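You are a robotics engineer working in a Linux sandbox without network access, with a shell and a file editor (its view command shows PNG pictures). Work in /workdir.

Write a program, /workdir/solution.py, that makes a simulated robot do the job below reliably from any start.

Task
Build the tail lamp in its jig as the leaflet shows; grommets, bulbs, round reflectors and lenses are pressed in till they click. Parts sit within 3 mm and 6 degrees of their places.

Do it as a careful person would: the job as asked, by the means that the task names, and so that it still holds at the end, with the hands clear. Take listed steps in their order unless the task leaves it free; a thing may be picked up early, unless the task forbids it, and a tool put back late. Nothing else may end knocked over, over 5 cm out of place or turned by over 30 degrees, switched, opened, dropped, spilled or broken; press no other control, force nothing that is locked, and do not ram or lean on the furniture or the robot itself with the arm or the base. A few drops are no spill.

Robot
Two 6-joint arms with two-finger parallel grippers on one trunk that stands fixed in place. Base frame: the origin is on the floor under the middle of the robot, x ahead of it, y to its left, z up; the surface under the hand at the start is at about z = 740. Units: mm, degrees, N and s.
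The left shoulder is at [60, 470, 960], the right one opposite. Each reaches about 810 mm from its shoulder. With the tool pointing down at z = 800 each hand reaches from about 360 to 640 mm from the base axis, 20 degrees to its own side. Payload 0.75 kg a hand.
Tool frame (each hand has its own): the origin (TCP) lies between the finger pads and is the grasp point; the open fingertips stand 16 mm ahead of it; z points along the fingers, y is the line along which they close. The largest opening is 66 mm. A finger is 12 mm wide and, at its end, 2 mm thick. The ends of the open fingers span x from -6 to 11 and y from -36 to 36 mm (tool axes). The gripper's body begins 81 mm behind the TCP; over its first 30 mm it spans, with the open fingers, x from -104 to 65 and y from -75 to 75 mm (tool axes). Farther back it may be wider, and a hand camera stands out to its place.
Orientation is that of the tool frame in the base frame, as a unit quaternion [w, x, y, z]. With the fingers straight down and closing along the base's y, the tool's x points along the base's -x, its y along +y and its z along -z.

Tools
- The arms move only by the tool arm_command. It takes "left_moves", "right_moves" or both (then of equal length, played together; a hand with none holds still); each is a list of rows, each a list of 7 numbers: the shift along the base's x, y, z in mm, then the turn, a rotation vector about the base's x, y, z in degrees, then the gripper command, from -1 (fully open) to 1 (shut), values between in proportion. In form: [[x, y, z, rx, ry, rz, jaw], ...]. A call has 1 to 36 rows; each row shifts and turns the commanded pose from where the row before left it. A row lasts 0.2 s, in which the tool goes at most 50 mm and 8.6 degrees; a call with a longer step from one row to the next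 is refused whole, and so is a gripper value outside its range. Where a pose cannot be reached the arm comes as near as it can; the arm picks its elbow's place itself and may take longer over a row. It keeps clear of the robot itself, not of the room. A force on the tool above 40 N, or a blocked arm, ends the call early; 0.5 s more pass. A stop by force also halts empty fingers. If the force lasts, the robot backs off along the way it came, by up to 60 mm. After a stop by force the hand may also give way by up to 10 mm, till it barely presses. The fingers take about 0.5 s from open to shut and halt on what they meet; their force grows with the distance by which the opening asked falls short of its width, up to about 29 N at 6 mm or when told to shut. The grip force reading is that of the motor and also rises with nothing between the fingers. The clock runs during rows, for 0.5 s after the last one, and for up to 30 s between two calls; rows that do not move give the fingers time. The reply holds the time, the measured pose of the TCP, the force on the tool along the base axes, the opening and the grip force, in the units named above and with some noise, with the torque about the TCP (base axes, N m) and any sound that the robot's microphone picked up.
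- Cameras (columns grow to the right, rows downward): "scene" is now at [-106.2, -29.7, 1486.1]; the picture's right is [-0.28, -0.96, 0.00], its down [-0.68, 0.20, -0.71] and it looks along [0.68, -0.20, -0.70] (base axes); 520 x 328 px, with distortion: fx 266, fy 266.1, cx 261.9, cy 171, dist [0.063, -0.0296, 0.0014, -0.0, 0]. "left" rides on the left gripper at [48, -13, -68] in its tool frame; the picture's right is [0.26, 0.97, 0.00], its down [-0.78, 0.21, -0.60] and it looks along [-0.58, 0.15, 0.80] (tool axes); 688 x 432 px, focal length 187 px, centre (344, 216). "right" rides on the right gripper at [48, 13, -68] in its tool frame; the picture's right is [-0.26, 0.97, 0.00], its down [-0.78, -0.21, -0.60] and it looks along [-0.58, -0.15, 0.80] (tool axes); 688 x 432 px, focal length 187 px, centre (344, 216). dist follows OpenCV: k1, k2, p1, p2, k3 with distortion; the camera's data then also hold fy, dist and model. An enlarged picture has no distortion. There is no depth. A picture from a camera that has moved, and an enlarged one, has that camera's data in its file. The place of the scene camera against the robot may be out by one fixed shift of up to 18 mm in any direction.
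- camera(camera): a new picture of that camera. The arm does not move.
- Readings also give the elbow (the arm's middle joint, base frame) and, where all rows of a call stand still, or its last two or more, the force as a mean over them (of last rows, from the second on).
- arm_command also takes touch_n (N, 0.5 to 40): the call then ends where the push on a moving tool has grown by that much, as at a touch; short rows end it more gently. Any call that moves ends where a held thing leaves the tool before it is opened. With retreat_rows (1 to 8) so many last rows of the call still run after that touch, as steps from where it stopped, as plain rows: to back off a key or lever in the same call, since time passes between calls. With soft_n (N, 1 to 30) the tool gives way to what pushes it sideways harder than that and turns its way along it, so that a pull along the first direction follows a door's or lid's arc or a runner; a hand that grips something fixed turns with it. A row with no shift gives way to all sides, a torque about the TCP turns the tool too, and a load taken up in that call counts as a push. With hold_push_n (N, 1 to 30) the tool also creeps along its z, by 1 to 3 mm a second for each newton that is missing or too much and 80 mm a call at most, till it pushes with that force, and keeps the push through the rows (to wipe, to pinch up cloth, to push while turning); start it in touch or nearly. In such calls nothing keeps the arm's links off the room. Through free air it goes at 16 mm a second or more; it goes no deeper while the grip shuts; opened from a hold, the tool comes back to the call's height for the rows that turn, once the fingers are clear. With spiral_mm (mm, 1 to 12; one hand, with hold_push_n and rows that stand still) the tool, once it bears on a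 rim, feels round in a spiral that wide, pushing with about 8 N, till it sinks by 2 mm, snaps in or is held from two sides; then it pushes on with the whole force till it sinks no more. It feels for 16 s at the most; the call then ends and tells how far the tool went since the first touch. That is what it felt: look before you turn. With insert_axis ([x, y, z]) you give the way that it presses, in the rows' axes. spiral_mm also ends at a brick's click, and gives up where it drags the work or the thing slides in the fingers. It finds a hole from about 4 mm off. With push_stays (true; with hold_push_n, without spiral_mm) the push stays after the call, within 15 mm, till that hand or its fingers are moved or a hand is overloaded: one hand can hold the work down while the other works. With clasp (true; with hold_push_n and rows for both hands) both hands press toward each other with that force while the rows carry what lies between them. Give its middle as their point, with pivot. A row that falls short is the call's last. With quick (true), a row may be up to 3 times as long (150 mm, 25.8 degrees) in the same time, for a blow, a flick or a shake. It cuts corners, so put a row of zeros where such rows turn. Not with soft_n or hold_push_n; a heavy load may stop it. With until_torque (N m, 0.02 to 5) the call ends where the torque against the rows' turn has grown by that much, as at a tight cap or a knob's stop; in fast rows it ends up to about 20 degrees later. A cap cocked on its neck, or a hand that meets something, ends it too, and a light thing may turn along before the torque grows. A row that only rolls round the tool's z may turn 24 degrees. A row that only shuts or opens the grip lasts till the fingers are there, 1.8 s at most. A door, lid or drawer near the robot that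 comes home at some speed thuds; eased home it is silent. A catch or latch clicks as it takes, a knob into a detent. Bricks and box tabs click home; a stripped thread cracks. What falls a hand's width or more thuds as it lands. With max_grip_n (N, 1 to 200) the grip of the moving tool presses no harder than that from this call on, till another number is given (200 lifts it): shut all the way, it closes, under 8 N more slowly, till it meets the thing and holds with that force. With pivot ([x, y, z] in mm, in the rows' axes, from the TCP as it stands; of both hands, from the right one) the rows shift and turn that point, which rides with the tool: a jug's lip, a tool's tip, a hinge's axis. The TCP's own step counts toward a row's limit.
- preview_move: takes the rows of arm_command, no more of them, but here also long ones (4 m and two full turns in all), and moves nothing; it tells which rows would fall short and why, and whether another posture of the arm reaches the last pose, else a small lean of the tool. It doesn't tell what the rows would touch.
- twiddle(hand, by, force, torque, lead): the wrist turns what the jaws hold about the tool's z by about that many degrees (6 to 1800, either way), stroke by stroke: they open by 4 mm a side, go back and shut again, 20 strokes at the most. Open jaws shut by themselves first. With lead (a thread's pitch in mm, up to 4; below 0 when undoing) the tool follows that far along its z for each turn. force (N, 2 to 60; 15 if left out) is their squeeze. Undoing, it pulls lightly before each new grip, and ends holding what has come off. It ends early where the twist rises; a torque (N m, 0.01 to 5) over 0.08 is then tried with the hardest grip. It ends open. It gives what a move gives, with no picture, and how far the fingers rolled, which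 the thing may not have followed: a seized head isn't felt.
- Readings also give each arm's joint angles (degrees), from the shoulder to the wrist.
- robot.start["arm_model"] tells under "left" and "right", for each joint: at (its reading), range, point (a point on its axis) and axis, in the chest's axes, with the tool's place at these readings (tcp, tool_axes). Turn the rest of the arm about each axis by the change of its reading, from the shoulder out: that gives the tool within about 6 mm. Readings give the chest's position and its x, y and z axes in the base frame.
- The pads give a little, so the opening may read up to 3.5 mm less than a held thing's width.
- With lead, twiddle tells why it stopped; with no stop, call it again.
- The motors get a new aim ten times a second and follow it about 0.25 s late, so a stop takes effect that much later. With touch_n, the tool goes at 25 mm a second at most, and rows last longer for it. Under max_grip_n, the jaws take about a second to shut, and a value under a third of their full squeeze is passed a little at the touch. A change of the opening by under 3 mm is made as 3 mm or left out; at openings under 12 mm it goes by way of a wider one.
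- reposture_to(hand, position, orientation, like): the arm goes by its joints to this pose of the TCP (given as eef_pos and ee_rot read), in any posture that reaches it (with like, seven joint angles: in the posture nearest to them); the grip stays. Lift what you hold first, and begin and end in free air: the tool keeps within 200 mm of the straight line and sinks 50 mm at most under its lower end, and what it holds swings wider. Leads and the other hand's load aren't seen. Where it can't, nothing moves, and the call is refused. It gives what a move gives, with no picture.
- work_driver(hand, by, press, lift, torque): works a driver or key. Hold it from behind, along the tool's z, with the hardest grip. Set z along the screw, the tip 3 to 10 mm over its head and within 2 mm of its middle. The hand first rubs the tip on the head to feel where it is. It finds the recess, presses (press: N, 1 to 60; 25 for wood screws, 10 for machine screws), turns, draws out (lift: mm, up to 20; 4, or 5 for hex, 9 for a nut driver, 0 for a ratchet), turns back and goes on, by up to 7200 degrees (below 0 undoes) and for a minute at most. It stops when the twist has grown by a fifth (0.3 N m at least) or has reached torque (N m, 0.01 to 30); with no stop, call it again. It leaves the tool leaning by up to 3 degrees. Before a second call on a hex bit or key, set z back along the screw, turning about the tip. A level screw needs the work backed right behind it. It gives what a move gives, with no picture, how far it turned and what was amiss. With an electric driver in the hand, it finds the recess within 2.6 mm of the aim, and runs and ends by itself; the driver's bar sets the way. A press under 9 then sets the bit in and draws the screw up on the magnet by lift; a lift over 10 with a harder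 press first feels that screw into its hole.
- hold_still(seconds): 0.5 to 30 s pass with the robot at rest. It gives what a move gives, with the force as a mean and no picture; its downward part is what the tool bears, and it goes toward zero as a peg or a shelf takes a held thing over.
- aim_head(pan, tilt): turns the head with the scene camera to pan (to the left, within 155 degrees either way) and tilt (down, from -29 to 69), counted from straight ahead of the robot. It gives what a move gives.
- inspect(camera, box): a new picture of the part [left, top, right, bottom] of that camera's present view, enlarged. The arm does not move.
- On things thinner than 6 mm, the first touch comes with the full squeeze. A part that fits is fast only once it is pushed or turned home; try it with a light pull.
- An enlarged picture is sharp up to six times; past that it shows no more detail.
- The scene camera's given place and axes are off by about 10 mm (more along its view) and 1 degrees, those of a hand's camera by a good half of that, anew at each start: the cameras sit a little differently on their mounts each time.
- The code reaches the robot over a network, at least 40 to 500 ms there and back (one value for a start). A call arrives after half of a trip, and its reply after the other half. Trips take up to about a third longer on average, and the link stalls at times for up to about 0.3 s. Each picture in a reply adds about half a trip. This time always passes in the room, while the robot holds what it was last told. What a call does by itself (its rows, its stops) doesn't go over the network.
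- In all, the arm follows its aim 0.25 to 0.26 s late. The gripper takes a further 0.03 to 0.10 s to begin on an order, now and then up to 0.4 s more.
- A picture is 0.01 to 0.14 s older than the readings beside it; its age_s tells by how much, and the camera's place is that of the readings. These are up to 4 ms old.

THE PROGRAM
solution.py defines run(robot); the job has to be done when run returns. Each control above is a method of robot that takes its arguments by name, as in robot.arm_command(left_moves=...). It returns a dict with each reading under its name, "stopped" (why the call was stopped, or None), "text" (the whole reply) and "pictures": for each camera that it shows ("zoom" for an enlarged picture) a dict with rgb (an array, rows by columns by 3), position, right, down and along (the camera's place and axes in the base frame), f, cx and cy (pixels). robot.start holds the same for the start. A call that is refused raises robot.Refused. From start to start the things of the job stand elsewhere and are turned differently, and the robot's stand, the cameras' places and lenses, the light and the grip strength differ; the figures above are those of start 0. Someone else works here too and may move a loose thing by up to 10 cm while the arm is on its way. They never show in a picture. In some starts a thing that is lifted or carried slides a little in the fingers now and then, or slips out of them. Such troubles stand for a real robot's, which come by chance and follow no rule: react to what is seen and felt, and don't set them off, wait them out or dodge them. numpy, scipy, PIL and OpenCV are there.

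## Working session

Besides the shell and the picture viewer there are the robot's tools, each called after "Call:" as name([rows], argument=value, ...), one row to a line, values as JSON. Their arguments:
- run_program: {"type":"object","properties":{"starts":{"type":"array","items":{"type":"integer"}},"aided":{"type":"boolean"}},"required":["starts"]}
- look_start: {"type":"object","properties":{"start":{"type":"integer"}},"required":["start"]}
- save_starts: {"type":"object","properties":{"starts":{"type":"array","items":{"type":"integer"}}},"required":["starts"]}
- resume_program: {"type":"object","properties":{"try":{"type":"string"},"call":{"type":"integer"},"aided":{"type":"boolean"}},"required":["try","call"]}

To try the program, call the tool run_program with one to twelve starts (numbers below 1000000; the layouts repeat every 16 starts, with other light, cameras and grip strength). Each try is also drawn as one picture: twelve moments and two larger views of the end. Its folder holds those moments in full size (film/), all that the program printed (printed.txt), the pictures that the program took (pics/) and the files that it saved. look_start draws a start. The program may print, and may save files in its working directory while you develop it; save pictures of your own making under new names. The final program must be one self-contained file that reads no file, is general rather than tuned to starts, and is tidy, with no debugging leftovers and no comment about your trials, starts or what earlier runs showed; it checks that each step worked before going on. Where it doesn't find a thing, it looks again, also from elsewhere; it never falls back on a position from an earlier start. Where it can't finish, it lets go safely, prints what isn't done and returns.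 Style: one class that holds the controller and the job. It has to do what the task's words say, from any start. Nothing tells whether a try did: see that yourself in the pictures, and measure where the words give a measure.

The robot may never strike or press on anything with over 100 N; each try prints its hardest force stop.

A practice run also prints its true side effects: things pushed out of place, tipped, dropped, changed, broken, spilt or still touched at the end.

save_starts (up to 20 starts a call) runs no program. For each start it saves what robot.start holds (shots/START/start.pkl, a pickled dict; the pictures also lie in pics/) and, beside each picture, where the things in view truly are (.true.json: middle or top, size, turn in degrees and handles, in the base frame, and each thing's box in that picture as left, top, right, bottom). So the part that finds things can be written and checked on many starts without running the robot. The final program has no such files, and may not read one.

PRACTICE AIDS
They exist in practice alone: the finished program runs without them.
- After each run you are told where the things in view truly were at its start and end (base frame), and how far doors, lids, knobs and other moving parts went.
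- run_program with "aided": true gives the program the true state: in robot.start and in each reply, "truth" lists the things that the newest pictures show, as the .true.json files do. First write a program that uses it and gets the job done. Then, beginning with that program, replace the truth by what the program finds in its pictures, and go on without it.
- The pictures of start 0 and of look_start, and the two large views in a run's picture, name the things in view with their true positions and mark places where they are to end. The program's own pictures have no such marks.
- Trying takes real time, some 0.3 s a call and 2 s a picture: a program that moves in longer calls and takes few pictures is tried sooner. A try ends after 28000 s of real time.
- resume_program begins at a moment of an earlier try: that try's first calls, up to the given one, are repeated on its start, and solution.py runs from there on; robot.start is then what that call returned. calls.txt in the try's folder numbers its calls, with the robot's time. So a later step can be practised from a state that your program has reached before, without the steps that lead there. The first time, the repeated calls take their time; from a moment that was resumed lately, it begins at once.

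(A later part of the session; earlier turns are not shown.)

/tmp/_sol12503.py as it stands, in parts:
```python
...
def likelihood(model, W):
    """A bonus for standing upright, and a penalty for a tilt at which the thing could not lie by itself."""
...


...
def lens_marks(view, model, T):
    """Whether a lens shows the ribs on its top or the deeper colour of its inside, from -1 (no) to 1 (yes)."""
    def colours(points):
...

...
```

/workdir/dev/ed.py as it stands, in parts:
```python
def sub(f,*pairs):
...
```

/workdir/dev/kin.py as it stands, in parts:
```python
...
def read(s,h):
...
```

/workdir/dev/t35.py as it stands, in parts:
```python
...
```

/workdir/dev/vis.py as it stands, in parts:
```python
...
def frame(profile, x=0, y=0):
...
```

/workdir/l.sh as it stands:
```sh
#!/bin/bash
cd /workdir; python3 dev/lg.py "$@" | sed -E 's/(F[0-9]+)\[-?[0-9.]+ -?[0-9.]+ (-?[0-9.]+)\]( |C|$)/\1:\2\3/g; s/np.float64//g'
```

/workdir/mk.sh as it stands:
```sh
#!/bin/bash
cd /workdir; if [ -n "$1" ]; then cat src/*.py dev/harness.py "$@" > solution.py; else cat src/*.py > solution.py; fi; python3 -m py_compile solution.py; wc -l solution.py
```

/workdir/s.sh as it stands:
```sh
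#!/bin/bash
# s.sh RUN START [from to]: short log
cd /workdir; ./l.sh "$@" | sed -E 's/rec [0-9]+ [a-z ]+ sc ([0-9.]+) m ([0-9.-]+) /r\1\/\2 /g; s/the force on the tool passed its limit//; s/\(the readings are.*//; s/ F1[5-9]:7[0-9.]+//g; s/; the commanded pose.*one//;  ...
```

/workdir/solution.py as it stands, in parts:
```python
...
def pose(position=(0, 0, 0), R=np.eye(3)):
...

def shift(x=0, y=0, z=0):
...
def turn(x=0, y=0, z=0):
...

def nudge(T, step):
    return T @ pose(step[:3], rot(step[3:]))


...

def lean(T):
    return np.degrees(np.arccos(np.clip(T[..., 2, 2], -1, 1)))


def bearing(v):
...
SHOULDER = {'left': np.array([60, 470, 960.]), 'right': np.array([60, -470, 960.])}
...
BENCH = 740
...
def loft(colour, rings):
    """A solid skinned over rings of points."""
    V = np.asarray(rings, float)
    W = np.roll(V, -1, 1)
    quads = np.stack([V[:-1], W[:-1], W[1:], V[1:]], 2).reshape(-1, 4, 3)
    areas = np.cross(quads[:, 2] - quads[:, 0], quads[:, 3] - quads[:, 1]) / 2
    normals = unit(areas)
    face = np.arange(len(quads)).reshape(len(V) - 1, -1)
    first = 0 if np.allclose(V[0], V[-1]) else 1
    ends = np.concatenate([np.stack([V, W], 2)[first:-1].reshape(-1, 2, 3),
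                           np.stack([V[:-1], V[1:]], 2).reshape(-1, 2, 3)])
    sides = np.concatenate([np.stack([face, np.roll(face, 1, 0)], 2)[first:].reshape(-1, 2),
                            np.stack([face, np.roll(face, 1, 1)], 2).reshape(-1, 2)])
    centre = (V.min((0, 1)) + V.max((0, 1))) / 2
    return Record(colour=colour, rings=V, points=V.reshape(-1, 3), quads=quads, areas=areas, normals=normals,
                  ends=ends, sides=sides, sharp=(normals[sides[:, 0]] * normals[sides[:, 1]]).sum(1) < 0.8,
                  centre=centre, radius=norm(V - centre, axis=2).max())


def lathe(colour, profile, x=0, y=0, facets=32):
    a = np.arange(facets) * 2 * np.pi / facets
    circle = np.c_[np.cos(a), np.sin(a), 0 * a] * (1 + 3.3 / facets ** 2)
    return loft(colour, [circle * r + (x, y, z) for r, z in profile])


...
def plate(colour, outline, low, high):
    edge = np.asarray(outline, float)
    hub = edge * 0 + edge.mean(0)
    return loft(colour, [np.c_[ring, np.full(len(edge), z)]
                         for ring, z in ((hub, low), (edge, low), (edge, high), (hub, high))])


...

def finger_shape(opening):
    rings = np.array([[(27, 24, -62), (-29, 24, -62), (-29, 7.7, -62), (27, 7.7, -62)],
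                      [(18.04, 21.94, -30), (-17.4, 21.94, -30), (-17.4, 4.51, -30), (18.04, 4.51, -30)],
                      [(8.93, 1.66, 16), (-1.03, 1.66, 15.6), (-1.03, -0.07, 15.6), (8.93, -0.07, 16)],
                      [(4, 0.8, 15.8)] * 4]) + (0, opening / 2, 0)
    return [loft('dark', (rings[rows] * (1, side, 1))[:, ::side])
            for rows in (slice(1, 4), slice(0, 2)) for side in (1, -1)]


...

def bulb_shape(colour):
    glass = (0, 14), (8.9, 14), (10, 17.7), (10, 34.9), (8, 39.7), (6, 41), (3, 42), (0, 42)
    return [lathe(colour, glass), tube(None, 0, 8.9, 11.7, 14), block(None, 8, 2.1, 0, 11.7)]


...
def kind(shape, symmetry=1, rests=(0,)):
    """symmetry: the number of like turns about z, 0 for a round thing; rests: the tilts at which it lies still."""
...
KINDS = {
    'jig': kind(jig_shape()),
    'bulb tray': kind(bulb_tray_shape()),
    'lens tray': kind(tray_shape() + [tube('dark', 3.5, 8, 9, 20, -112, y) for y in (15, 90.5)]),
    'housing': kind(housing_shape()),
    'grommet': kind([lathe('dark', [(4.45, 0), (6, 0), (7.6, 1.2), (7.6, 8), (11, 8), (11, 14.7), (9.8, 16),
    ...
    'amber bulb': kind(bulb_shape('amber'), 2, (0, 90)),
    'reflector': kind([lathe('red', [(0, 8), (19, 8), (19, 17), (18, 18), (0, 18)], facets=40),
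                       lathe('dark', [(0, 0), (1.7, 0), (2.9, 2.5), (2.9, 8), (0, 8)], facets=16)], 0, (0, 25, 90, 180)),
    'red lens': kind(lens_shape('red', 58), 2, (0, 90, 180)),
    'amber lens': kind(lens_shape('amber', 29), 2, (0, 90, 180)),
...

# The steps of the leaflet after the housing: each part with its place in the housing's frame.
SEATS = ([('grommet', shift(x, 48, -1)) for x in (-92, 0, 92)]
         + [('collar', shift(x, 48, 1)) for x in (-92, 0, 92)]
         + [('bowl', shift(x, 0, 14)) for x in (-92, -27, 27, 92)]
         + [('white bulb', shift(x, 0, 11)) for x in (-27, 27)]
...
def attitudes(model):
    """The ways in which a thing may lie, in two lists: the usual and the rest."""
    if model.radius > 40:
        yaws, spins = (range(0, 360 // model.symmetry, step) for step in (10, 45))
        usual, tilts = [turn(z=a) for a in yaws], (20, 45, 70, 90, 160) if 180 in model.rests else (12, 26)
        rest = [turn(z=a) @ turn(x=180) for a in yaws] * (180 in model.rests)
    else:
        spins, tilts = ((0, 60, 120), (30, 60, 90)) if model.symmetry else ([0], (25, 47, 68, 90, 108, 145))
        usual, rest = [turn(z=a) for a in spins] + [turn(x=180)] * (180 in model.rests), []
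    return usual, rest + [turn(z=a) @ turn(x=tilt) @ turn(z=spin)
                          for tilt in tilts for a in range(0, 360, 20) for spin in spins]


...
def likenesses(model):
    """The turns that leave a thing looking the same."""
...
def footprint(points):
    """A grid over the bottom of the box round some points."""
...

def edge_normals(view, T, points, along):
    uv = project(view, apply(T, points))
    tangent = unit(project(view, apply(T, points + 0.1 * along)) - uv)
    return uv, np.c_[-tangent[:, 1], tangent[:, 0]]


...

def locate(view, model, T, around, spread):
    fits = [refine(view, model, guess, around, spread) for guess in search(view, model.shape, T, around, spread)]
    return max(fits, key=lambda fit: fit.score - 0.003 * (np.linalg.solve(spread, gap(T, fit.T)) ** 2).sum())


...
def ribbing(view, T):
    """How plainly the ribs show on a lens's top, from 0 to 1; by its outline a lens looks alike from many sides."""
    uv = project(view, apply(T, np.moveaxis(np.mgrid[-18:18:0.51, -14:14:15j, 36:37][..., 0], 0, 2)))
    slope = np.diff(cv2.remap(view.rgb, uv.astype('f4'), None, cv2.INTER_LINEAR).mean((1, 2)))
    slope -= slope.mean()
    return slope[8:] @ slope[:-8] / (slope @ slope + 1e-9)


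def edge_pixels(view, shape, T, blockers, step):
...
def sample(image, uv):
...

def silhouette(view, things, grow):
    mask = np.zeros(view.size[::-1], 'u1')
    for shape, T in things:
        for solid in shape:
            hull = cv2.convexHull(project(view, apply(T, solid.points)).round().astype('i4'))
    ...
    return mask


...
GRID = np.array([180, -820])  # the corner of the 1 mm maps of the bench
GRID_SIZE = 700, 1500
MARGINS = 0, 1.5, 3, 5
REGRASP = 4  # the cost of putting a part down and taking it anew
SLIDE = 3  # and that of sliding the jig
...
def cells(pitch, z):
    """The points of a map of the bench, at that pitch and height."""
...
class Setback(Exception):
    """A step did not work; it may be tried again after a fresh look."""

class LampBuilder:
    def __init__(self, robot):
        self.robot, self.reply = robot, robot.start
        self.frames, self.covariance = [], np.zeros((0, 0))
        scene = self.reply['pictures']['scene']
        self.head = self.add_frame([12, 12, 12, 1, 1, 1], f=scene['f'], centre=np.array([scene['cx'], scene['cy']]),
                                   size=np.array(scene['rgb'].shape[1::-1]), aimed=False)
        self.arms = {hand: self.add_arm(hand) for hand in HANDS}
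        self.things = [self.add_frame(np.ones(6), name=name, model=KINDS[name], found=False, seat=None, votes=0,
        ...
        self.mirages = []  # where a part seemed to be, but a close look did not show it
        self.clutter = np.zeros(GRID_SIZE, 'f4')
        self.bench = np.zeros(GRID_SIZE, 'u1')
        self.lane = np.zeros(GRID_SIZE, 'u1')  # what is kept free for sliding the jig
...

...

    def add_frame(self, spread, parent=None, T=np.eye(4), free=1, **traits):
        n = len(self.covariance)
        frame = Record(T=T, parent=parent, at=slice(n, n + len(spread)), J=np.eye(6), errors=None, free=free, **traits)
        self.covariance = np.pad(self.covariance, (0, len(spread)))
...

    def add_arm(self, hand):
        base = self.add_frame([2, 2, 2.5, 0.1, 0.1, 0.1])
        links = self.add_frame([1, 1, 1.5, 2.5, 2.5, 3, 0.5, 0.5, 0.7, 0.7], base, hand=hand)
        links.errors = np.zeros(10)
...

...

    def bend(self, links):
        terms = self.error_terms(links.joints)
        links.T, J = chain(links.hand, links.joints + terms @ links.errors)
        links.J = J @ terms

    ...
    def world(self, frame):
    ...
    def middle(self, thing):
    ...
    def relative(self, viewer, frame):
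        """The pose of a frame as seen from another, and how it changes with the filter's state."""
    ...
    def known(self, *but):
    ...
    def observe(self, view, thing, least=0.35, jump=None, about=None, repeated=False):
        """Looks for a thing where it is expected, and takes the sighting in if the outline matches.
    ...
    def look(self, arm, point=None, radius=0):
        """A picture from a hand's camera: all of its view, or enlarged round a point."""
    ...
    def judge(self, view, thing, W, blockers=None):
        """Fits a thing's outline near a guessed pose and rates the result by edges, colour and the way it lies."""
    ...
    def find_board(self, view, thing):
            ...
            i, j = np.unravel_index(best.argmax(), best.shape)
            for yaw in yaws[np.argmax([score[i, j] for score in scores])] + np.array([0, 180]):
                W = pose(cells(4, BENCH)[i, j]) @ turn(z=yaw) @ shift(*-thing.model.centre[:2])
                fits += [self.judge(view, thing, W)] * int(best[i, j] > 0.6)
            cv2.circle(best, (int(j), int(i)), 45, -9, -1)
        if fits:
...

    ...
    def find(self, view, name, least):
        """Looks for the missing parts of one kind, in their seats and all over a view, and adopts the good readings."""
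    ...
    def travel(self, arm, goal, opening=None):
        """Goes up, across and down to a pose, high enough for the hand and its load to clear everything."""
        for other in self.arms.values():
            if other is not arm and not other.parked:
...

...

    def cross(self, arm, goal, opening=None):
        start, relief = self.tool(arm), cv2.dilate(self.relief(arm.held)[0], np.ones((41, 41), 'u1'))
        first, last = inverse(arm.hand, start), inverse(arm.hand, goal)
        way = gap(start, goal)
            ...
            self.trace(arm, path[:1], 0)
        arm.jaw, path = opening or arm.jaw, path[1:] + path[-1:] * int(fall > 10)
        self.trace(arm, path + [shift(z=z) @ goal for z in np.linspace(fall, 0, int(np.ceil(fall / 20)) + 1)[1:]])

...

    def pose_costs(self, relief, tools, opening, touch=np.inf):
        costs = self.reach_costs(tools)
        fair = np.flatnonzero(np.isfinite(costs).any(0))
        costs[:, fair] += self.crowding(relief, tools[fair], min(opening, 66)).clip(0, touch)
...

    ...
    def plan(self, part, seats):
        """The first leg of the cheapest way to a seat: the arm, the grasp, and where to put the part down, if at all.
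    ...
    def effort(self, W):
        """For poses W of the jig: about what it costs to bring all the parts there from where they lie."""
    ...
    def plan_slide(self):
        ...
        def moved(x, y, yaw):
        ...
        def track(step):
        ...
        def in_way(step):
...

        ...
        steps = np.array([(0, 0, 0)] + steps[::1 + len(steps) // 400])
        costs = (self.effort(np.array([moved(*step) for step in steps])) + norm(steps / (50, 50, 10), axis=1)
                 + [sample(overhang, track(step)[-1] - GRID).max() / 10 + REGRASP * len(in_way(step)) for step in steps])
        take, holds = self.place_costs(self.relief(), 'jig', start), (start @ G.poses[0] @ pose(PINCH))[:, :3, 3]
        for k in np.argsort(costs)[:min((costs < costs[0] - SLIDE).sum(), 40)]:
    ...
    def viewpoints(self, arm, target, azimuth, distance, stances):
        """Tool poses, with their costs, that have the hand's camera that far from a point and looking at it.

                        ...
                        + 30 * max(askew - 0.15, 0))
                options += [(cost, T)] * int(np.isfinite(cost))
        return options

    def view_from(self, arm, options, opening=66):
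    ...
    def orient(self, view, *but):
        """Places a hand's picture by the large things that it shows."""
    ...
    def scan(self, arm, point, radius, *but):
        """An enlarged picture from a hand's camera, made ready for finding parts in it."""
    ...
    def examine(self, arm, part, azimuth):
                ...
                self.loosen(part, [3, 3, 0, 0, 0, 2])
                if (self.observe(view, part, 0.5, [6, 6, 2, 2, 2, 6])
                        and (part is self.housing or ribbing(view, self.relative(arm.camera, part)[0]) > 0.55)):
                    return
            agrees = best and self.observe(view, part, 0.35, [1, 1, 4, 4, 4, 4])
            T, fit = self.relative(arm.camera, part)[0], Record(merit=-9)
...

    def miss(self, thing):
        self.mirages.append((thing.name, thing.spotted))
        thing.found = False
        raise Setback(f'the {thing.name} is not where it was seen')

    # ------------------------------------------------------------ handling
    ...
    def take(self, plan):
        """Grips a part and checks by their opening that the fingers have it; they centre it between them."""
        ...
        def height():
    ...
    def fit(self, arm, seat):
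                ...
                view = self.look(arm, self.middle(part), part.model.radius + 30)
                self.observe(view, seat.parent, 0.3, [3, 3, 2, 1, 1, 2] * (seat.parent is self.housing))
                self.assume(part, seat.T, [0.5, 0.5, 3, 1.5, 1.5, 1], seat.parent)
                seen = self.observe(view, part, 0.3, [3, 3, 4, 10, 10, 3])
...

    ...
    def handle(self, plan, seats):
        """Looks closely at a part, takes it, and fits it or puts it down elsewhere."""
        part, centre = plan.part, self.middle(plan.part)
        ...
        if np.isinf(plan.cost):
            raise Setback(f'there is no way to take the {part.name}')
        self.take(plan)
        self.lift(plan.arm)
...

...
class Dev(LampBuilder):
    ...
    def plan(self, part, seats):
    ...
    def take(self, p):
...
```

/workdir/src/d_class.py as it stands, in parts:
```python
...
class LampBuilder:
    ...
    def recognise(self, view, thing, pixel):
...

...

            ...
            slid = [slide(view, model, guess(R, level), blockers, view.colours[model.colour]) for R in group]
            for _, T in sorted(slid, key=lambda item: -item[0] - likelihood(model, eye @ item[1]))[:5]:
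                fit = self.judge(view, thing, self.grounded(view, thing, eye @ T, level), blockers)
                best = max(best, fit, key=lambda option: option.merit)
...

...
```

```bash
cd /workdir; cat > /tmp/e7.py <<'E'
exec(open('dev/ed.py').read())
sub('d_class','''            for _, T in sorted(slid, key=lambda item: -item[0] - likelihood(model, eye @ item[1]))[:5]:
''','''            slid.sort(key=lambda item: -item[0] - likelihood(model, eye @ item[1]) * (model.radius < 40))
            for _, T in slid[:5]:
''')
E
python3 /tmp/e7.py; (python3 dev/t38.py v/a1.png 66:453 72:442 78:938 73:499 75:753 70:812 71:673 66:908 > /tmp/a.txt 2>&1 ) & (for s in 82 86; do python3 dev/t43.py $s | sed -E 's/ (red|amber) lens \[.*\]//; s/col.*//' | tr '\n' ';'; done > /tmp/b.txt ); wait; cat /tmp/a.txt; echo; cat /tmp/b.txt
```

```text
66:453 red lens ([502.0, 183.0, 767.0], 180) => ([502.0, 186.0, 768.0], 179, np.float64(0.85)) 8s
72:442 red lens ([422.0, 35.0, 766.0], 166) => ([419.0, 33.0, 768.0], 167, np.float64(0.99)) 8s
78:938 red lens ([498.0, 60.0, 788.0], 23) => ([506.0, 62.0, 775.0], 22, np.float64(0.68)) 54s
73:499 red lens ([392.0, -17.0, 804.0], 0) => ([405.0, -17.0, 785.0], 2, np.float64(0.71)) 8s
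75:753 amber lens ([363.0, 8.0, 804.0], 0) => ([376.0, 12.0, 783.0], 1, np.float64(0.9)) 8s
70:812 red lens ([451.0, 78.0, 764.0], 174) => ([454.0, 80.0, 755.0], 174, np.float64(1.01)) 7s
71:673 red lens ([437.0, 91.0, 784.0], 22) => ([440.0, 95.0, 780.0], 23, np.float64(0.74)) 11s
66:908 amber lens None => ([329.0, 100.0, 768.0], 178, np.float64(0.99)) 9s

150 lean 179 z->38 sc 0.56 m 0.84 ;153 lean 178 z->-123 sc 0.61 m 0.80 ;168 lean 179 z->-97 sc 0.58 m 0.81 ;170 lean 178 z->59 sc 0.57 m 0.79 ;190 lean 89 z->89 sc 0.49 m 0.59 ;192 lean 90 z->87 sc 0.50 m 0.65 ;212 lean 179 z->-156 sc 0.51 m 0.56 ;215 lean 179 z->121 sc 0.59 m 0.64 ;217 lean 178 z->-24 sc 0.53 m 0.80 ;235 lean 91 z->75 sc 0.46 m 0.52 ;237 lean 89 z->74 sc 0.56 m 0.69 ;239 lean 90 z->77 sc 0.45 m 0.60 ;251 lean 91 z->74 sc 0.49 m 0.54 ;253 lean 89 z->74 sc 0.54 m 0.67 ;256 lean 90 z->-171 sc 0.64 m 0.32 ;362 lean 179 z->-4 sc 0.49 m 0.63 ;476 lean 179 z->70 sc 0.46 m 0.65 ;714 lean 179 z->-165 sc 0.48 m 0.64 ;132 lean 172 z->-128 sc 0.50 m 0.46 ;134 lean 179 z->-118 sc 0.56 m 0.64 ;136 lean 174 z->-148 sc 0.66 m 0.80 ;154 lean 91 z->-120 sc 0.57 m 0.81 ;156 lean 90 z->-121 sc 0.49 m 0.70 ;158 lean 89 z->-121 sc 0.52 m 0.72 ;no 174;288 lean 179 z->-111 sc 0.53 m 0.62 ;290 lean 178 z->-148 sc 0.52 m 0.86 ;307 lean 91 z->-120 sc 0.85 m 1.08 ;309 lean 89 z->-120 sc 0.84 m 0.84 ;364 lean 178 z->123 sc 0.53 m 0.75 ;367 lean 178 z->-79 sc 0.53 m 0.73 ;389 lean 178 z->-11 sc 0.60 m 0.79 ;391 lean 178 z->77 sc 0.60 m 0.77 ;413 lean 89 z->85 sc 0.81 m 0.82 ;415 lean 92 z->-92 sc 0.63 m 0.44 ;435 lean 0 z->51 sc 0.83 m 1.00 ;
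```

```bash
cd /workdir; ./mk.sh; awk 'length>120{print FILENAME":"FNR": "length": "$0}' src/*.py; python3 -m pyflakes solution.py; python3 -m pycodestyle --max-line-length=120 solution.py 2>&1 | head; python3 - <<'E'
import ast,re
s=open('/workdir/solution.py').read(); t=ast.parse(s)
names=[n.name for n in ast.walk(t) if isinstance(n,ast.FunctionDef)]+[x.id for n in t.body if isinstance(n,ast.Assign) for x in n.targets if isinstance(x,ast.Name)]
print('unused',[n for n in names if len(re.findall(r'\b'+n+r'\b',s))<2])
print('nodoc',[(n.name,n.end_lineno-n.lineno) for n in ast.walk(t) if isinstance(n,ast.FunctionDef) and not ast.get_docstring(n) and n.end_lineno-n.lineno>2])
for f in ast.walk(t):
    if isinstance(f,ast.FunctionDef):
        st={n.id for n in ast.walk(f) if isinstance(n,ast.Name) and isinstance(n.ctx,ast.Store)}|{a.arg for a in f.args.args}; ld={n.id for n in ast.walk(f) if isinstance(n,ast.Name) and isinstance(n.ctx,ast.Load)}
        if st-ld-{'_'}: print(f.name,st-ld-{'_'})
at={n.attr for n in ast.walk(t) if isinstance(n,ast.Attribute) and isinstance(n.ctx,ast.Load)}
print({n.attr for n in ast.walk(t) if isinstance(n,ast.Attribute) and isinstance(n.ctx,ast.Store)}-at)
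print({k.arg for n in ast.walk(t) if isinstance(n,ast.Call) and getattr(n.func,'id',getattr(n.func,'attr','')) in('Record','add_frame') for k in n.keywords}-at)
E
```

```text
2027 solution.py
src/b_shapes.py:130: 121:                        lathe('dark', [(0, 0), (1.7, 0), (2.9, 2.5), (2.9, 8), (0, 8)], facets=16)], 0, (0, 25, 90, 180)),
src/b_shapes.py:219: 121:     return Record(poses=likenesses(model)[:, None] @ poses, widths=widths, tilts=tilts, azimuths=azimuths, levers=levers)
src/c_vis.py:211: 121:         image = cv2.warpAffine(tile['rgb'].astype('f4'), M, size, flags=cv2.INTER_CUBIC, borderMode=cv2.BORDER_REPLICATE)
src/d_class.py:358: 121:         own, green = (((uv > 0) & (uv < view.size)).all(2) * sample(view.colours[name] * view.workplace, uv).astype('f4')
src/d_class.py:387: 121:         lamp = [(thing.model.shape, eye @ self.world(thing)) for thing in self.things if thing.seat or thing is self.jig]
src/e_move.py:62: 121:         """Moves through free air to T and corrects until a point of the tool is that near, by weights along its axes."""
src/f_plan.py:147: 121:         sole, spots = footprint(self.jig.model.points), np.reshape([self.middle(part)[:2] for part in small], (-1, 1, 2))
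src/f_plan.py:168: 121:                  + [sample(overhang, track(step)[-1] - GRID).max() / 10 + REGRASP * len(in_way(step)) for step in steps])
src/g_job.py:85: 121:             self.view_from(arm, self.viewpoints(arm, spot, bearing(spot - SHOULDER[arm.hand]), 300, [(5, 75), (15, 60)]))
src/g_job.py:108: 121:                         and (part is self.housing or lens_marks(view, model, self.relative(arm.camera, part)[0]) > 0.2)):
src/g_job.py:261: 121:         """Feels the held part into its seat, trying round it and twisting where it meets the rim, and pushes it down."""
python3.13: No module named pycodestyle
unused ['run', '__init__']
nodoc [('pose', 3), ('forward', 4), ('lathe', 3), ('plate', 4), ('finger_shape', 6), ('jig_shape', 6), ('housing_shape', 10), ('lens_shape', 3), ('bulb_tray_shape', 7), ('edge_normals', 3), ('silhouette', 7), ('__init__', 21), ('add_frame', 6), ('add_arm', 13), ('bend', 3), ('grip', 3), ('park', 4), ('cross', 16), ('pose_costs', 4), ('view_from', 3), ('miss', 3), ('worth', 4), ('outside', 7), ('passable', 4)]
set()
{None}
python3.13: No module named pyflakes
```

```bash
cd /workdir; cat runs/02[5-9]_*/dbg.txt runs/030_*/dbg.txt | grep SETBACK | sed -E 's/SETBACK [0-9]+ //; s/row [0-9]+//; s/; the comm.*//; s/(left|right) //g' | cut -c1-90 | sort | uniq -c | sort -rn; grep -c 'no way' runs/02[5-9]_*/dbg.txt runs/030*/dbg.txt | grep -v ':0'; grep -B3 'left the tool' runs/02[3-9]_*/dbg.txt runs/030*/dbg.txt | grep '!!' | cut -d: -f1 | uniq -c
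```

```text
     61 test drop
     24 the red lens is not home
     22 the bowl is not where it was seen
     22 the amber lens is not home
     19 the red lens does not go in
     16 no amber lens is to be seen
     15 the housing is not where it was seen
      9 the grommet does not go in
      9 the fingers did not close on the collar
      9 the amber lens does not go in
      7 the reflector is not home
      7 the red lens is not where it was seen
      7 the arm was stopped: stopped in  (hand): the held thing the tool
      7 the arm was stopped: stopped in  (hand): the force on the tool passed its limit at 40 N (t
      6 the white bulb is not where it was seen
      6 the fingers did not get round the jig
      5 the grommet has turned in the fingers
      5 the fingers did not get round the collar
      5 the amber lens lies awkwardly in the fingers
      4 the grommet is not where it was seen
      4 no housing is to be seen
      3 the fingers did not get round the grommet
      3 the collar does not go in
      3 the arm was stopped: stopped in  (hand): the force on the tool passed its limit at 42 N (t
      2 there is no way to take the bowl
      2 the white bulb does not go in
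      2 the hand fell short of its place
      2 the fingers did not get round the amber lens
      2 the fingers did not close on the grommet
      2 the bowl does not go in
      2 the arm was stopped: stopped in  (hand): the force on the tool passed its limit at 41 N (t
      2 the amber lens is not where it was seen
      1 there is no way to take the grommet
      1 there is no way to take the collar
      1 there is no way to take the amber lens
      1 the red lens lies awkwardly in the fingers
      1 the jig did not slide to its place
      1 the fingers did not get round the red lens
      1 the fingers did not get round the bowl
      1 the fingers did not close on the bowl
      1 the collar lies awkwardly in the fingers
      1 the collar is not where it was seen
      1 the collar is not home
      1 the bowl has turned in the fingers
      1 the arm was stopped: stopped in  (hand): the force on the tool passed its limit at 54 N (t
      1 the arm was stopped: stopped in  (hand): the force on the tool passed its limit at 52 N (t
      1 the arm was stopped: stopped in  (hand): the force on the tool passed its limit at 44 N (t
      1 the arm was stopped: stopped in  (hand): the force on the tool passed its limit at 43 N (t
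      1 the amber lens has turned in the fingers
      1 the amber bulb does not go in
runs/025_start32/dbg.txt:1
runs/026_start35/dbg.txt:1
runs/026_start36/dbg.txt:1
runs/029_start65/dbg.txt:1
runs/029_start71/dbg.txt:1
      1 runs/023_start2/dbg.txt
      1 runs/025_start36/dbg.txt
      1 runs/025_start37/dbg.txt
      1 runs/026_start36/dbg.txt
      1 runs/026_start37/dbg.txt
      1 runs/028_start49/dbg.txt
      2 runs/029_start70/dbg.txt
      1 runs/029_start71/dbg.txt
      1 runs/029_start78/dbg.txt
      1 runs/030_start82/dbg.txt
```

```bash
cd /workdir; for r in "025 32" "026 35" "026 36" "029 65" "029 71"; do ./s.sh $r | grep -B1 -A2 'no way' | cut -c1-260; echo; done; for f in runs/02[3-9]_*/dbg.txt runs/030*/dbg.txt; do awk -v f=$f '/^TAKE/{t=$2" "$3} /^!!.*left the tool/{print f,t,$2}' $f; done
```

```text
@514 EXAM grommet [489 -134 755] lean 2 cost inf right r0.37/0.48 lean 179 moved [-13 -8.1 19.4] r0.42/0.46 lean 89 moved [-4.1 -3.9 0.3] r0.45/0.30 lean 52 moved [-1 -0.5 -0.3]
SETBACK 520 there is no way to take the grommet
@530 EXAM grommet [477 -134 754] lean 81 cost inf right r0.71/0.74 lean 1 moved [-7.2 -3.2 19.9] r0.41/0.65 lean 1 moved [0.9 -7.5 6.2]
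TAKE grommet right w22 cost -0.1 gtilt 7 slant 7 seat [92 48] grip 539 18.2 14.2

@460 EXAM bowl [712 138 761] lean 84 cost 15.8 left r0.47/-0.01 lean 80 moved [2.2 -1.1 -0.5] r0.46/0.12 lean 36 moved [-8.7 -6.1 -1.6] NIS19 e[364.1 135.7 -30.7] tilt 91/0
SETBACK 465 there is no way to take the bowl
@475 EXAM bowl [411 -285 762] lean 1 cost 0.0 right NIS16 r0.75/0.94 lean 0 moved [0.6 0.2 -0.4] e[-5 -5.5 -0.4] tilt 0/0
TAKE bowl right w42 cost 0.0 gtilt 15 slant 15 seat [-92 0] grip 483 40.9 32.2

@587 EXAM bowl [841 -160 762] lean 97 cost inf right r0.29/0.03 lean 23 moved [45.9 2.6 -5] r0.59/0.52 lean 20 moved [37.3 -5.5 -5.4] r0.00/-0.49 lean 0 moved [8.6 5.5 -4.1] e[169.1 15.8 0.1] tilt 20/22
SETBACK 593 there is no way to take the bowl
END quit

@738 EXAM amber lens [476 185 758] lean 0 cost 0.6 left NIS24 e[18.4 -8.3 -15.8] yaw 1/92 tilt 1/0
SETBACK 740 there is no way to take the amber lens
@750 EXAM amber lens [523 185 764] lean 0 cost 0.0 left e[4.3 -4.9 -3.5] yaw 91/92 tilt 0/0
TAKE amber lens left w56 cost 0.0 gtilt 7 slant 7 seat [-92 0] grip 760 55.0 29.6

@240 EXAM collar [316 -52 762] lean 2 cost -0.0 right r0.31/0.44 lean 1 moved [-3.3 -3.5 0.2] r0.33/0.46 lean 1 moved [-2.8 -3.5 0.2] r0.38/0.51 lean 1 moved [-2.8 -3.8 0.2] r0.45/0.08 lean 1 moved [-1.6 1.4 0.6] r0.32/0.21 lean 103 moved [-5.6 -32.2 -12] r0.2
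SETBACK 246 there is no way to take the collar
@256 EXAM collar [521 -364 761] lean 1 cost -0.0 right r0.60/0.87 lean 1 moved [-1 0.4 0.1] e[5.8 4.2 0] tilt 0/0
TAKE collar right w13 cost -0.0 gtilt 7 slant 7 seat [92 48] grip 263 11.6 33.3

runs/023_start2/dbg.txt housing left 58
runs/025_start36/dbg.txt  148
runs/025_start37/dbg.txt grommet right 484
runs/026_start36/dbg.txt collar right 346
runs/026_start37/dbg.txt red lens 805
runs/028_start49/dbg.txt housing left 86
runs/029_start70/dbg.txt housing left 113
runs/029_start70/dbg.txt housing left 114
runs/029_start71/dbg.txt housing left 81
runs/029_start78/dbg.txt collar right 451
runs/030_start82/dbg.txt housing left 72
```

```bash
cd /workdir; cat > /tmp/e8.py <<'E'
exec(open('dev/ed.py').read())
sub('a_geo','''def lathe(colour, profile, x=0, y=0, facets=32):
''','''def lathe(colour, profile, x=0, y=0, facets=32):
    """A round solid, from pairs of radius and height."""
''','''def lean(T):
''','''def lean(T):
    """The angle between a pose's z axis and the vertical."""
''','''def nudge(T, step):
''','''def nudge(T, step):
    """A pose after a small step (shift and rotation vector) in its own axes."""
''','''    """A solid skinned over rings of points."""''','''    """A solid skinned over rings of points, with its faces and its edges (their ends and the faces at their sides)."""''',
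'''    hub = edge * 0 + edge.mean(0)
''','''    hub = np.broadcast_to(edge.mean(0), edge.shape)
''')
sub('b_shapes','''def finger_shape(opening):
''','''def finger_shape(opening):
    """Both fingers in the tool frame: first their two ends, then their two roots."""
''','''def bulb_shape(colour):''','''def reflector_shape():
    return [lathe('red', [(0, 8), (19, 8), (19, 17), (18, 18), (0, 18)], facets=40),
            lathe('dark', [(0, 0), (1.7, 0), (2.9, 2.5), (2.9, 8), (0, 8)], facets=16)]


def bulb_shape(colour):''',
'''    'reflector': kind([lathe('red', [(0, 8), (19, 8), (19, 17), (18, 18), (0, 18)], facets=40),
                       lathe('dark', [(0, 0), (1.7, 0), (2.9, 2.5), (2.9, 8), (0, 8)], facets=16)], 0, (0, 25, 90, 180)),
''','''    'reflector': kind(reflector_shape(), 0, (0, 25, 90, 180)),
''','''}


# The steps''','''}

# The steps''',
'''    return Record(poses=likenesses(model)[:, None] @ poses, widths=widths, tilts=tilts, azimuths=azimuths, levers=levers)
''','''    poses = likenesses(model)[:, None] @ poses
    return Record(poses=poses, widths=widths, tilts=tilts, azimuths=azimuths, levers=levers)
''',
'''        rest = [turn(z=a) @ turn(x=180) for a in yaws] * (180 in model.rests)
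''','''        rest = [turn(z=a) @ turn(x=180) for a in yaws if 180 in model.rests]
''',
'''        usual, rest = [turn(z=a) for a in spins] + [turn(x=180)] * (180 in model.rests), []
''','''        usual, rest = [turn(z=a) @ turn(x=tilt) for tilt in model.rests if tilt in (0, 180) for a in spins], []
''')
sub('c_vis','''        image = cv2.warpAffine(tile['rgb'].astype('f4'), M, size, flags=cv2.INTER_CUBIC, borderMode=cv2.BORDER_REPLICATE)
''','''        image = cv2.warpAffine(tile['rgb'].astype('f4'), M, size, flags=cv2.INTER_CUBIC,
                               borderMode=cv2.BORDER_REPLICATE)
''','''def edge_normals(view, T, points, along):
''','''def edge_normals(view, T, points, along):
    """The pixels of outline points, and the directions across the outline there."""
''','''def silhouette(view, things, grow):
''','''def silhouette(view, things, grow):
    """The pixels that (shape, pose) pairs cover, with a border that wide."""
''','''def locate(view, model, T, around, spread):
''','''def locate(view, model, T, around, spread):
    """The best fit of a thing's outline within about `spread` of T."""
''',
'''    slope = np.diff''' if False else '''        slope -= slope.mean()
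        return np.clip((slope[8:] @ slope[:-8] / (slope @ slope + 1e-9) - 0.53) / 0.15, -1, 1)
''','''        slope -= slope.mean()
        echo = slope[8:] @ slope[:-8] / (slope @ slope + 1e-9)  # eight samples make one rib
        return np.clip((echo - 0.53) / 0.15, -1, 1)
''')
sub('d_class','''        own, green = (((uv > 0) & (uv < view.size)).all(2) * sample(view.colours[name] * view.workplace, uv).astype('f4')
''','''        seen = ((uv > 0) & (uv < view.size)).all(2)
        own, green = (seen * sample(view.colours[name] * view.workplace, uv).astype('f4')
''','''            for yaw in yaws[np.argmax([score[i, j] for score in scores])] + np.array([0, 180]):
                W = pose(cells(4, BENCH)[i, j]) @ turn(z=yaw) @ shift(*-thing.model.centre[:2])
                fits += [self.judge(view, thing, W)] * int(best[i, j] > 0.6)
''','''            if best[i, j] > 0.6:
                W = pose(cells(4, BENCH)[i, j]) @ turn(z=yaws[np.argmax([score[i, j] for score in scores])])
                fits += [self.judge(view, thing, W @ turn(z=a) @ shift(*-thing.model.centre[:2])) for a in (0, 180)]
''','''        lamp = [(thing.model.shape, eye @ self.world(thing)) for thing in self.things if thing.seat or thing is self.jig]
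''','''        lamp = [(thing.model.shape, eye @ self.world(thing))
                for thing in self.things if thing.seat or thing is self.jig]
''','''class LampBuilder:
''','''class LampBuilder:
    """The controller and the job.

    Arms, cameras and things are frames in one tree, each with its pose T in its parent; W stands for a pose in
    the robot's base frame.
    """

''','''    def add_frame(self, spread, parent=None, T=np.eye(4), free=1, **traits):
''','''    def add_frame(self, spread, parent=None, T=np.eye(4), free=1, **traits):
        """Adds a frame whose pose is that uncertain; `free` marks the ways in which it can be moved."""
''','''    def add_arm(self, hand):
''','''    def add_arm(self, hand):
        """An arm as a chain of frames; `aim` is the pose that the robot was last told to take."""
''','''    def bend(self, links):
''','''    def bend(self, links):
        """Works out an arm's pose from its joint readings and their errors."""
''','''MARGINS = 0, 1.5, 3, 5
''','''MARGINS = 0, 1.5, 3, 5  # the clearances by which places for the fingers are rated
''','''        self.clutter = np.zeros(GRID_SIZE, 'f4')
''','''        self.clutter = np.zeros(GRID_SIZE, 'f4')  # the height of what does not belong to the job
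''')
sub('e_move','''"""Moves through free air to T and corrects until a point of the tool is that near, by weights along its axes."""''',
'''"""Moves through free air to T and corrects till a point of the tool is that near, weighted by its axes."""''',
'''        """Goes up, across and down to a pose, high enough for the hand and its load to clear everything."""
''','''        """Takes one hand to a pose, with the other out of its way."""
''','''    def cross(self, arm, goal, opening=None):
''','''    def cross(self, arm, goal, opening=None):
        """Goes up, across and down to a pose, high enough for the hand and its load to clear everything."""
''','''        arm.jaw, path = opening or arm.jaw, path[1:] + path[-1:] * int(fall > 10)
''','''        arm.jaw, path = opening or arm.jaw, path[1:] + (path[-1:] if fall > 10 else [])
''')
sub('f_plan','''        sole, spots = footprint(self.jig.model.points), np.reshape([self.middle(part)[:2] for part in small], (-1, 1, 2))
''','''        sole = footprint(self.jig.model.points)
        spots = np.reshape([self.middle(part)[:2] for part in small], (-1, 1, 2))
''','''        costs = (self.effort(np.array([moved(*step) for step in steps])) + norm(steps / (50, 50, 10), axis=1)
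                 + [sample(overhang, track(step)[-1] - GRID).max() / 10 + REGRASP * len(in_way(step)) for step in steps])
''','''        costs = self.effort(np.array([moved(*step) for step in steps])) + norm(steps / (50, 50, 10), axis=1)
        costs += [sample(overhang, track(step)[-1] - GRID).max() / 10 + REGRASP * len(in_way(step)) for step in steps]
''','''    def pose_costs(self, relief, tools, opening, touch=np.inf):
''','''    def pose_costs(self, relief, tools, opening, touch=np.inf):
        """For each hand, the cost of these tool poses by reach and by room; `touch` is that of touching something."""
''')
sub('g_job','''            self.view_from(arm, self.viewpoints(arm, spot, bearing(spot - SHOULDER[arm.hand]), 300, [(5, 75), (15, 60)]))
            self.orient(self.look(arm))
            self.find(self.scan(arm, spot, 105 + KINDS[name].radius), name, 0.42)
''','''            options = self.viewpoints(arm, spot, bearing(spot - SHOULDER[arm.hand]), 300, [(5, 75), (15, 60)])
            if options:
                self.view_from(arm, options)
                self.orient(self.look(arm))
                self.find(self.scan(arm, spot, 105 + KINDS[name].radius), name, 0.42)
''','''                if (self.observe(view, part, 0.5, [6, 6, 2, 2, 2, 6])
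                        and (part is self.housing or lens_marks(view, model, self.relative(arm.camera, part)[0]) > 0.2)):
                    return
''','''                seen = self.observe(view, part, 0.5, [6, 6, 2, 2, 2, 6])
                if seen and (part is self.housing or lens_marks(view, model, self.relative(arm.camera, part)[0]) > 0.2):
                    return
''','''"""Feels the held part into its seat, trying round it and twisting where it meets the rim, and pushes it down."""''',
'''"""Feels the held part into its seat, trying round it and twisting where it meets the rim, and pushes it in."""''',
'''                options += [(cost, T)] * int(np.isfinite(cost))
''','''                if np.isfinite(cost):
                    options.append((cost, T))
''','''    def miss(self, thing):
        self.mirages.append((thing.name, thing.spotted))
        thing.found = False
        raise Setback(f'the {thing.name} is not where it was seen')
''','''    def miss(self, thing, trouble='is not where it was seen'):
        """Gives up a sighting, so that the thing is looked for anew."""
        self.mirages.append((thing.name, thing.spotted))
        thing.found = False
        raise Setback(f'the {thing.name} {trouble}')
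''','''            raise Setback(f'there is no way to take the {part.name}')
''','''            for other in self.known(part, self.jig, *self.trays) if seats else ():
                if not other.seat and norm(self.middle(other) - centre) < part.model.radius + other.model.radius:
                    return self.handle(self.plan(other, []), [])
            self.miss(part, 'cannot be taken as it seems to lie')
''','''        """Looks closely at a part, takes it, and fits it or puts it down elsewhere."""''',
'''        """Looks closely at a part, takes it, and fits it or puts it down elsewhere; what hems it in is moved first."""''',
'''                self.observe(view, seat.parent, 0.3, [3, 3, 2, 1, 1, 2] * (seat.parent is self.housing))
''','''                self.observe(view, seat.parent, 0.3, [3, 3, 2, 1, 1, 2] if seat.parent is self.housing else None)
''')
E
python3 /tmp/e8.py; ./mk.sh; awk 'length>120{print FILENAME":"FNR": "length": "$0}' src/*.py; grep -n '#' solution.py | grep -v -- '----' | cut -c1-170; (python3 dev/t35.py 030_start81 030_start84 028_start49 028_start52 & python3 dev/t6.py 1 3 | cut -c1-200; wait)
```

```text
2027 solution.py
src/b_shapes.py:130: 121:                        lathe('dark', [(0, 0), (1.7, 0), (2.9, 2.5), (2.9, 8), (0, 8)], facets=16)], 0, (0, 25, 90, 180)),
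src/b_shapes.py:219: 121:     return Record(poses=likenesses(model)[:, None] @ poses, widths=widths, tilts=tilts, azimuths=azimuths, levers=levers)
src/c_vis.py:211: 121:         image = cv2.warpAffine(tile['rgb'].astype('f4'), M, size, flags=cv2.INTER_CUBIC, borderMode=cv2.BORDER_REPLICATE)
src/d_class.py:358: 121:         own, green = (((uv > 0) & (uv < view.size)).all(2) * sample(view.colours[name] * view.workplace, uv).astype('f4')
src/d_class.py:387: 121:         lamp = [(thing.model.shape, eye @ self.world(thing)) for thing in self.things if thing.seat or thing is self.jig]
src/e_move.py:62: 121:         """Moves through free air to T and corrects until a point of the tool is that near, by weights along its axes."""
src/f_plan.py:147: 121:         sole, spots = footprint(self.jig.model.points), np.reshape([self.middle(part)[:2] for part in small], (-1, 1, 2))
src/f_plan.py:168: 121:                  + [sample(overhang, track(step)[-1] - GRID).max() / 10 + REGRASP * len(in_way(step)) for step in steps])
src/g_job.py:85: 121:             self.view_from(arm, self.viewpoints(arm, spot, bearing(spot - SHOULDER[arm.hand]), 300, [(5, 75), (15, 60)]))
src/g_job.py:108: 121:                         and (part is self.housing or lens_marks(view, model, self.relative(arm.camera, part)[0]) > 0.2)):
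src/g_job.py:261: 121:         """Feels the held part into its seat, trying round it and twisting where it meets the rim, and pushes it down."""
84:STIFFNESS = np.array([0.75, 4.63, 3.96, 0.18, 0.65, 0.18])  # N m per degree
85:PINCH = np.array([4, 0, 12.])  # where the finger pads bear, in the tool frame
87:                 for side in (-1, 1)] + [(0, 0, -200)])  # the corners of the hand, and the wrist
281:# The steps of the leaflet after the housing: each part with its place in the housing's frame.
290:NEST = shift(0, 0, 22)  # the housing in the jig's frame
291:SLOTS = [shift(30, y, 10.7) @ turn(z=90) for y in (-108, -36, 36, 108)]  # a bulb in each holder of its tray
292:RINGS = [(-39, y, 12.5) for y in (-80, 0, 80)]  # the middle of each holder for a grommet
355:    waist = how.low + (5.5 if name == 'collar' else 3)  # from the side, the fingers must miss a collar's flange
358:            ahead = abs(rot([0, tilt, 0])[2]) @ (5, 0, 4)  # how far the fingertips reach beyond the pads' middle
398:# Poses here are in the camera's frame. `blockers` are (shape, pose) pairs that may hide a thing, and
399:# `around` gives them for any pose of that thing.
548:    doubt = np.r_[ray, 0, 0, 0] * (0.1 + 0.3 * norm(ray) / view.f) / norm(points.std(0))  # size tells distance poorly
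620:# Lowest and highest log(red / green), log(blue / green) and log(green), each less that of the green bench.
709:GRID = np.array([180, -820])  # the corner of the 1 mm maps of the bench
712:REGRASP = 4  # the cost of putting a part down and taking it anew
713:SLIDE = 3  # and that of sliding the jig
714:FRICTION = np.array([0.28, 0.66, 0.46, 0.15, 0.12, 0.3])  # degrees by which a moving joint trails its aim
715:DROOP = np.array([0, 1.07, 0.91, 0, -0.23, 0])  # degrees by which the joints hang off their aim at mid reach
716:SAG = np.array([0.63, 1.43, 0.2, 0.3])  # and how that grows with their levers
717:SEEK = [(0, 0)] * 2 + [(1 + k / 4.3) * rot([0, 0, 137.5 * k])[0, :2] for k in range(7)]  # the tries round a seat
718:WOBBLE = np.array([0.8, 0.8, 0.8, 0.25, 0.25, 0.25])  # what the arm model leaves unexplained
748:        self.clicks = 0  # catches heard to take since the last part was fitted, less those heard to come loose
749:        self.mirages = []  # where a part seemed to be, but a close look did not show it
752:        self.lane = np.zeros(GRID_SIZE, 'u1')  # what is kept free for sliding the jig
1000:            if propped:  # it may rest on other parts, anywhere along the line of sight
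1011:        if crowded:  # edges that the lamp has anyway prove nothing
1016:        if thing.name.endswith('lens'):  # by its outline it looks alike from many sides
1019:        if view.camera is not self.head:  # a wrong reading often fits best when sunk into the ground
1021:        elif thing.name.endswith('bulb'):  # upright, it looks as if it pointed away
1023:        if thing.name == 'grommet':  # the trays' taller holders look much like one
1083:            facing = 0.15 * (thing is not self.jig)  # a tray's label is more likely to face the robot
1101:            colour = np.maximum(colour, 0.7 * view.strange)  # it mirrors all sorts of colours
1170:                if thing is self.housing:  # it covers the jig
1313:        if arm.astray:  # a move that was stopped or fell short has shifted the robot's aim
1439:        fits -= 1.1 * fits.min((1, 2), keepdims=True).clip(0, 20)  # the easy seats are kept for the awkward parts
1520:                     + abs((holds - self.middle(self.jig)) @ across) / 10  # a pull off its middle turns the jig
1521:                     + [3 * abs(unit(holds - SHOULDER[hand]) @ across) for hand in HANDS])  # an arm is soft sideways
1683:        for spare in (0, 2):  # fingertips that meet the ground slide off their mark
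1881:        self.clicks = min(self.clicks, 0) * (part.name == 'collar')  # a collar may have pulled its grommet loose
1993:        # An amber lens catches only on its own side, and the tray has them in the order of their seats.
1 JIG [591. -30.] y-89 e179 -> [426. -30.] y-89 e16 r[  0. -60.]t-30 c0.9 6s H w16 t7 c0.9 
    grommet [ 512. -408.] lean 0: take [inf 0.2]| seat [-92.  48.] [0.9 inf]| pl 125 => R37*0/10.6 
    bowl [ 729. -377.] lean 65: take [inf 0.5]| seat [-92.   0.] [0.9 1.1]| pl 65 => R97*66/9.2 
    bowl [767. 120.] lean 140: take [inf inf]| seat [27.  0.] [1.  0.2]| pl 125 => L-180/inf 
    amber bulb [ 655. -444.] lean 87: take [inf 0.3]| seat [-92.   0.] [0.9 1.1]| pl 210 => R45/7.1 23s
3 JIG [491. -30.] y-89 e37 ASIDE amber bulb 4.7 [ 516. -303.] -> [341. -30.] y-89 e7 r[  0. -60.]t7 c0.9 12s H w56 t7 c0.0 
    white bulb [ 514. -392.] lean 85: take [inf  0.]| seat [27.  0.] [0.9 0.9]| pl 210 => R67*90/12.9 
    amber bulb [ 516. -324.] lean 90: take [inf 0.2]| seat [-92.   0.] [0.9 1. ]| pl 210 => R45/5.6 
    reflector [336. 469.] lean 179: take [0.9 inf]| seat [ 30. -58.] [0. 0.]| pl 180 => L142*90/12.0 41s
030_start81 72s miss [] low []
030_start84 42s miss [] low []
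028_start49 57s miss [] low ['bowl 0.36']
028_start52 50s miss [] low ['bowl 0.43']Traceback (most recent call last):
  File "/tmp/e8.py", line 2, in <module>
    sub('a_geo','''def lathe(colour, profile, x=0, y=0, facets=32):
    ~~~^^^^^^^^^^^^^^^^^^^^^^^^^^^^^^^^^^^^^^^^^^^^^^^^^^^^^^^^^^^^
    ''','''def lathe(colour, profile, x=0, y=0, facets=32):
    ^^^^^^^^^^^^^^^^^^^^^^^^^^^^^^^^^^^^^^^^^^^^^^^^^^^^^^^
    ...<9 lines>...
    ''','''    hub = np.broadcast_to(edge.mean(0), edge.shape)
    ^^^^^^^^^^^^^^^^^^^^^^^^^^^^^^^^^^^^^^^^^^^^^^^^^^^^^^^^^^
    ''')
    ^^^^
  File "<string>", line 4, in sub
AssertionError: (0, 'def lathe(colour, profile, x=0, y=0, facets=32):\n')
```

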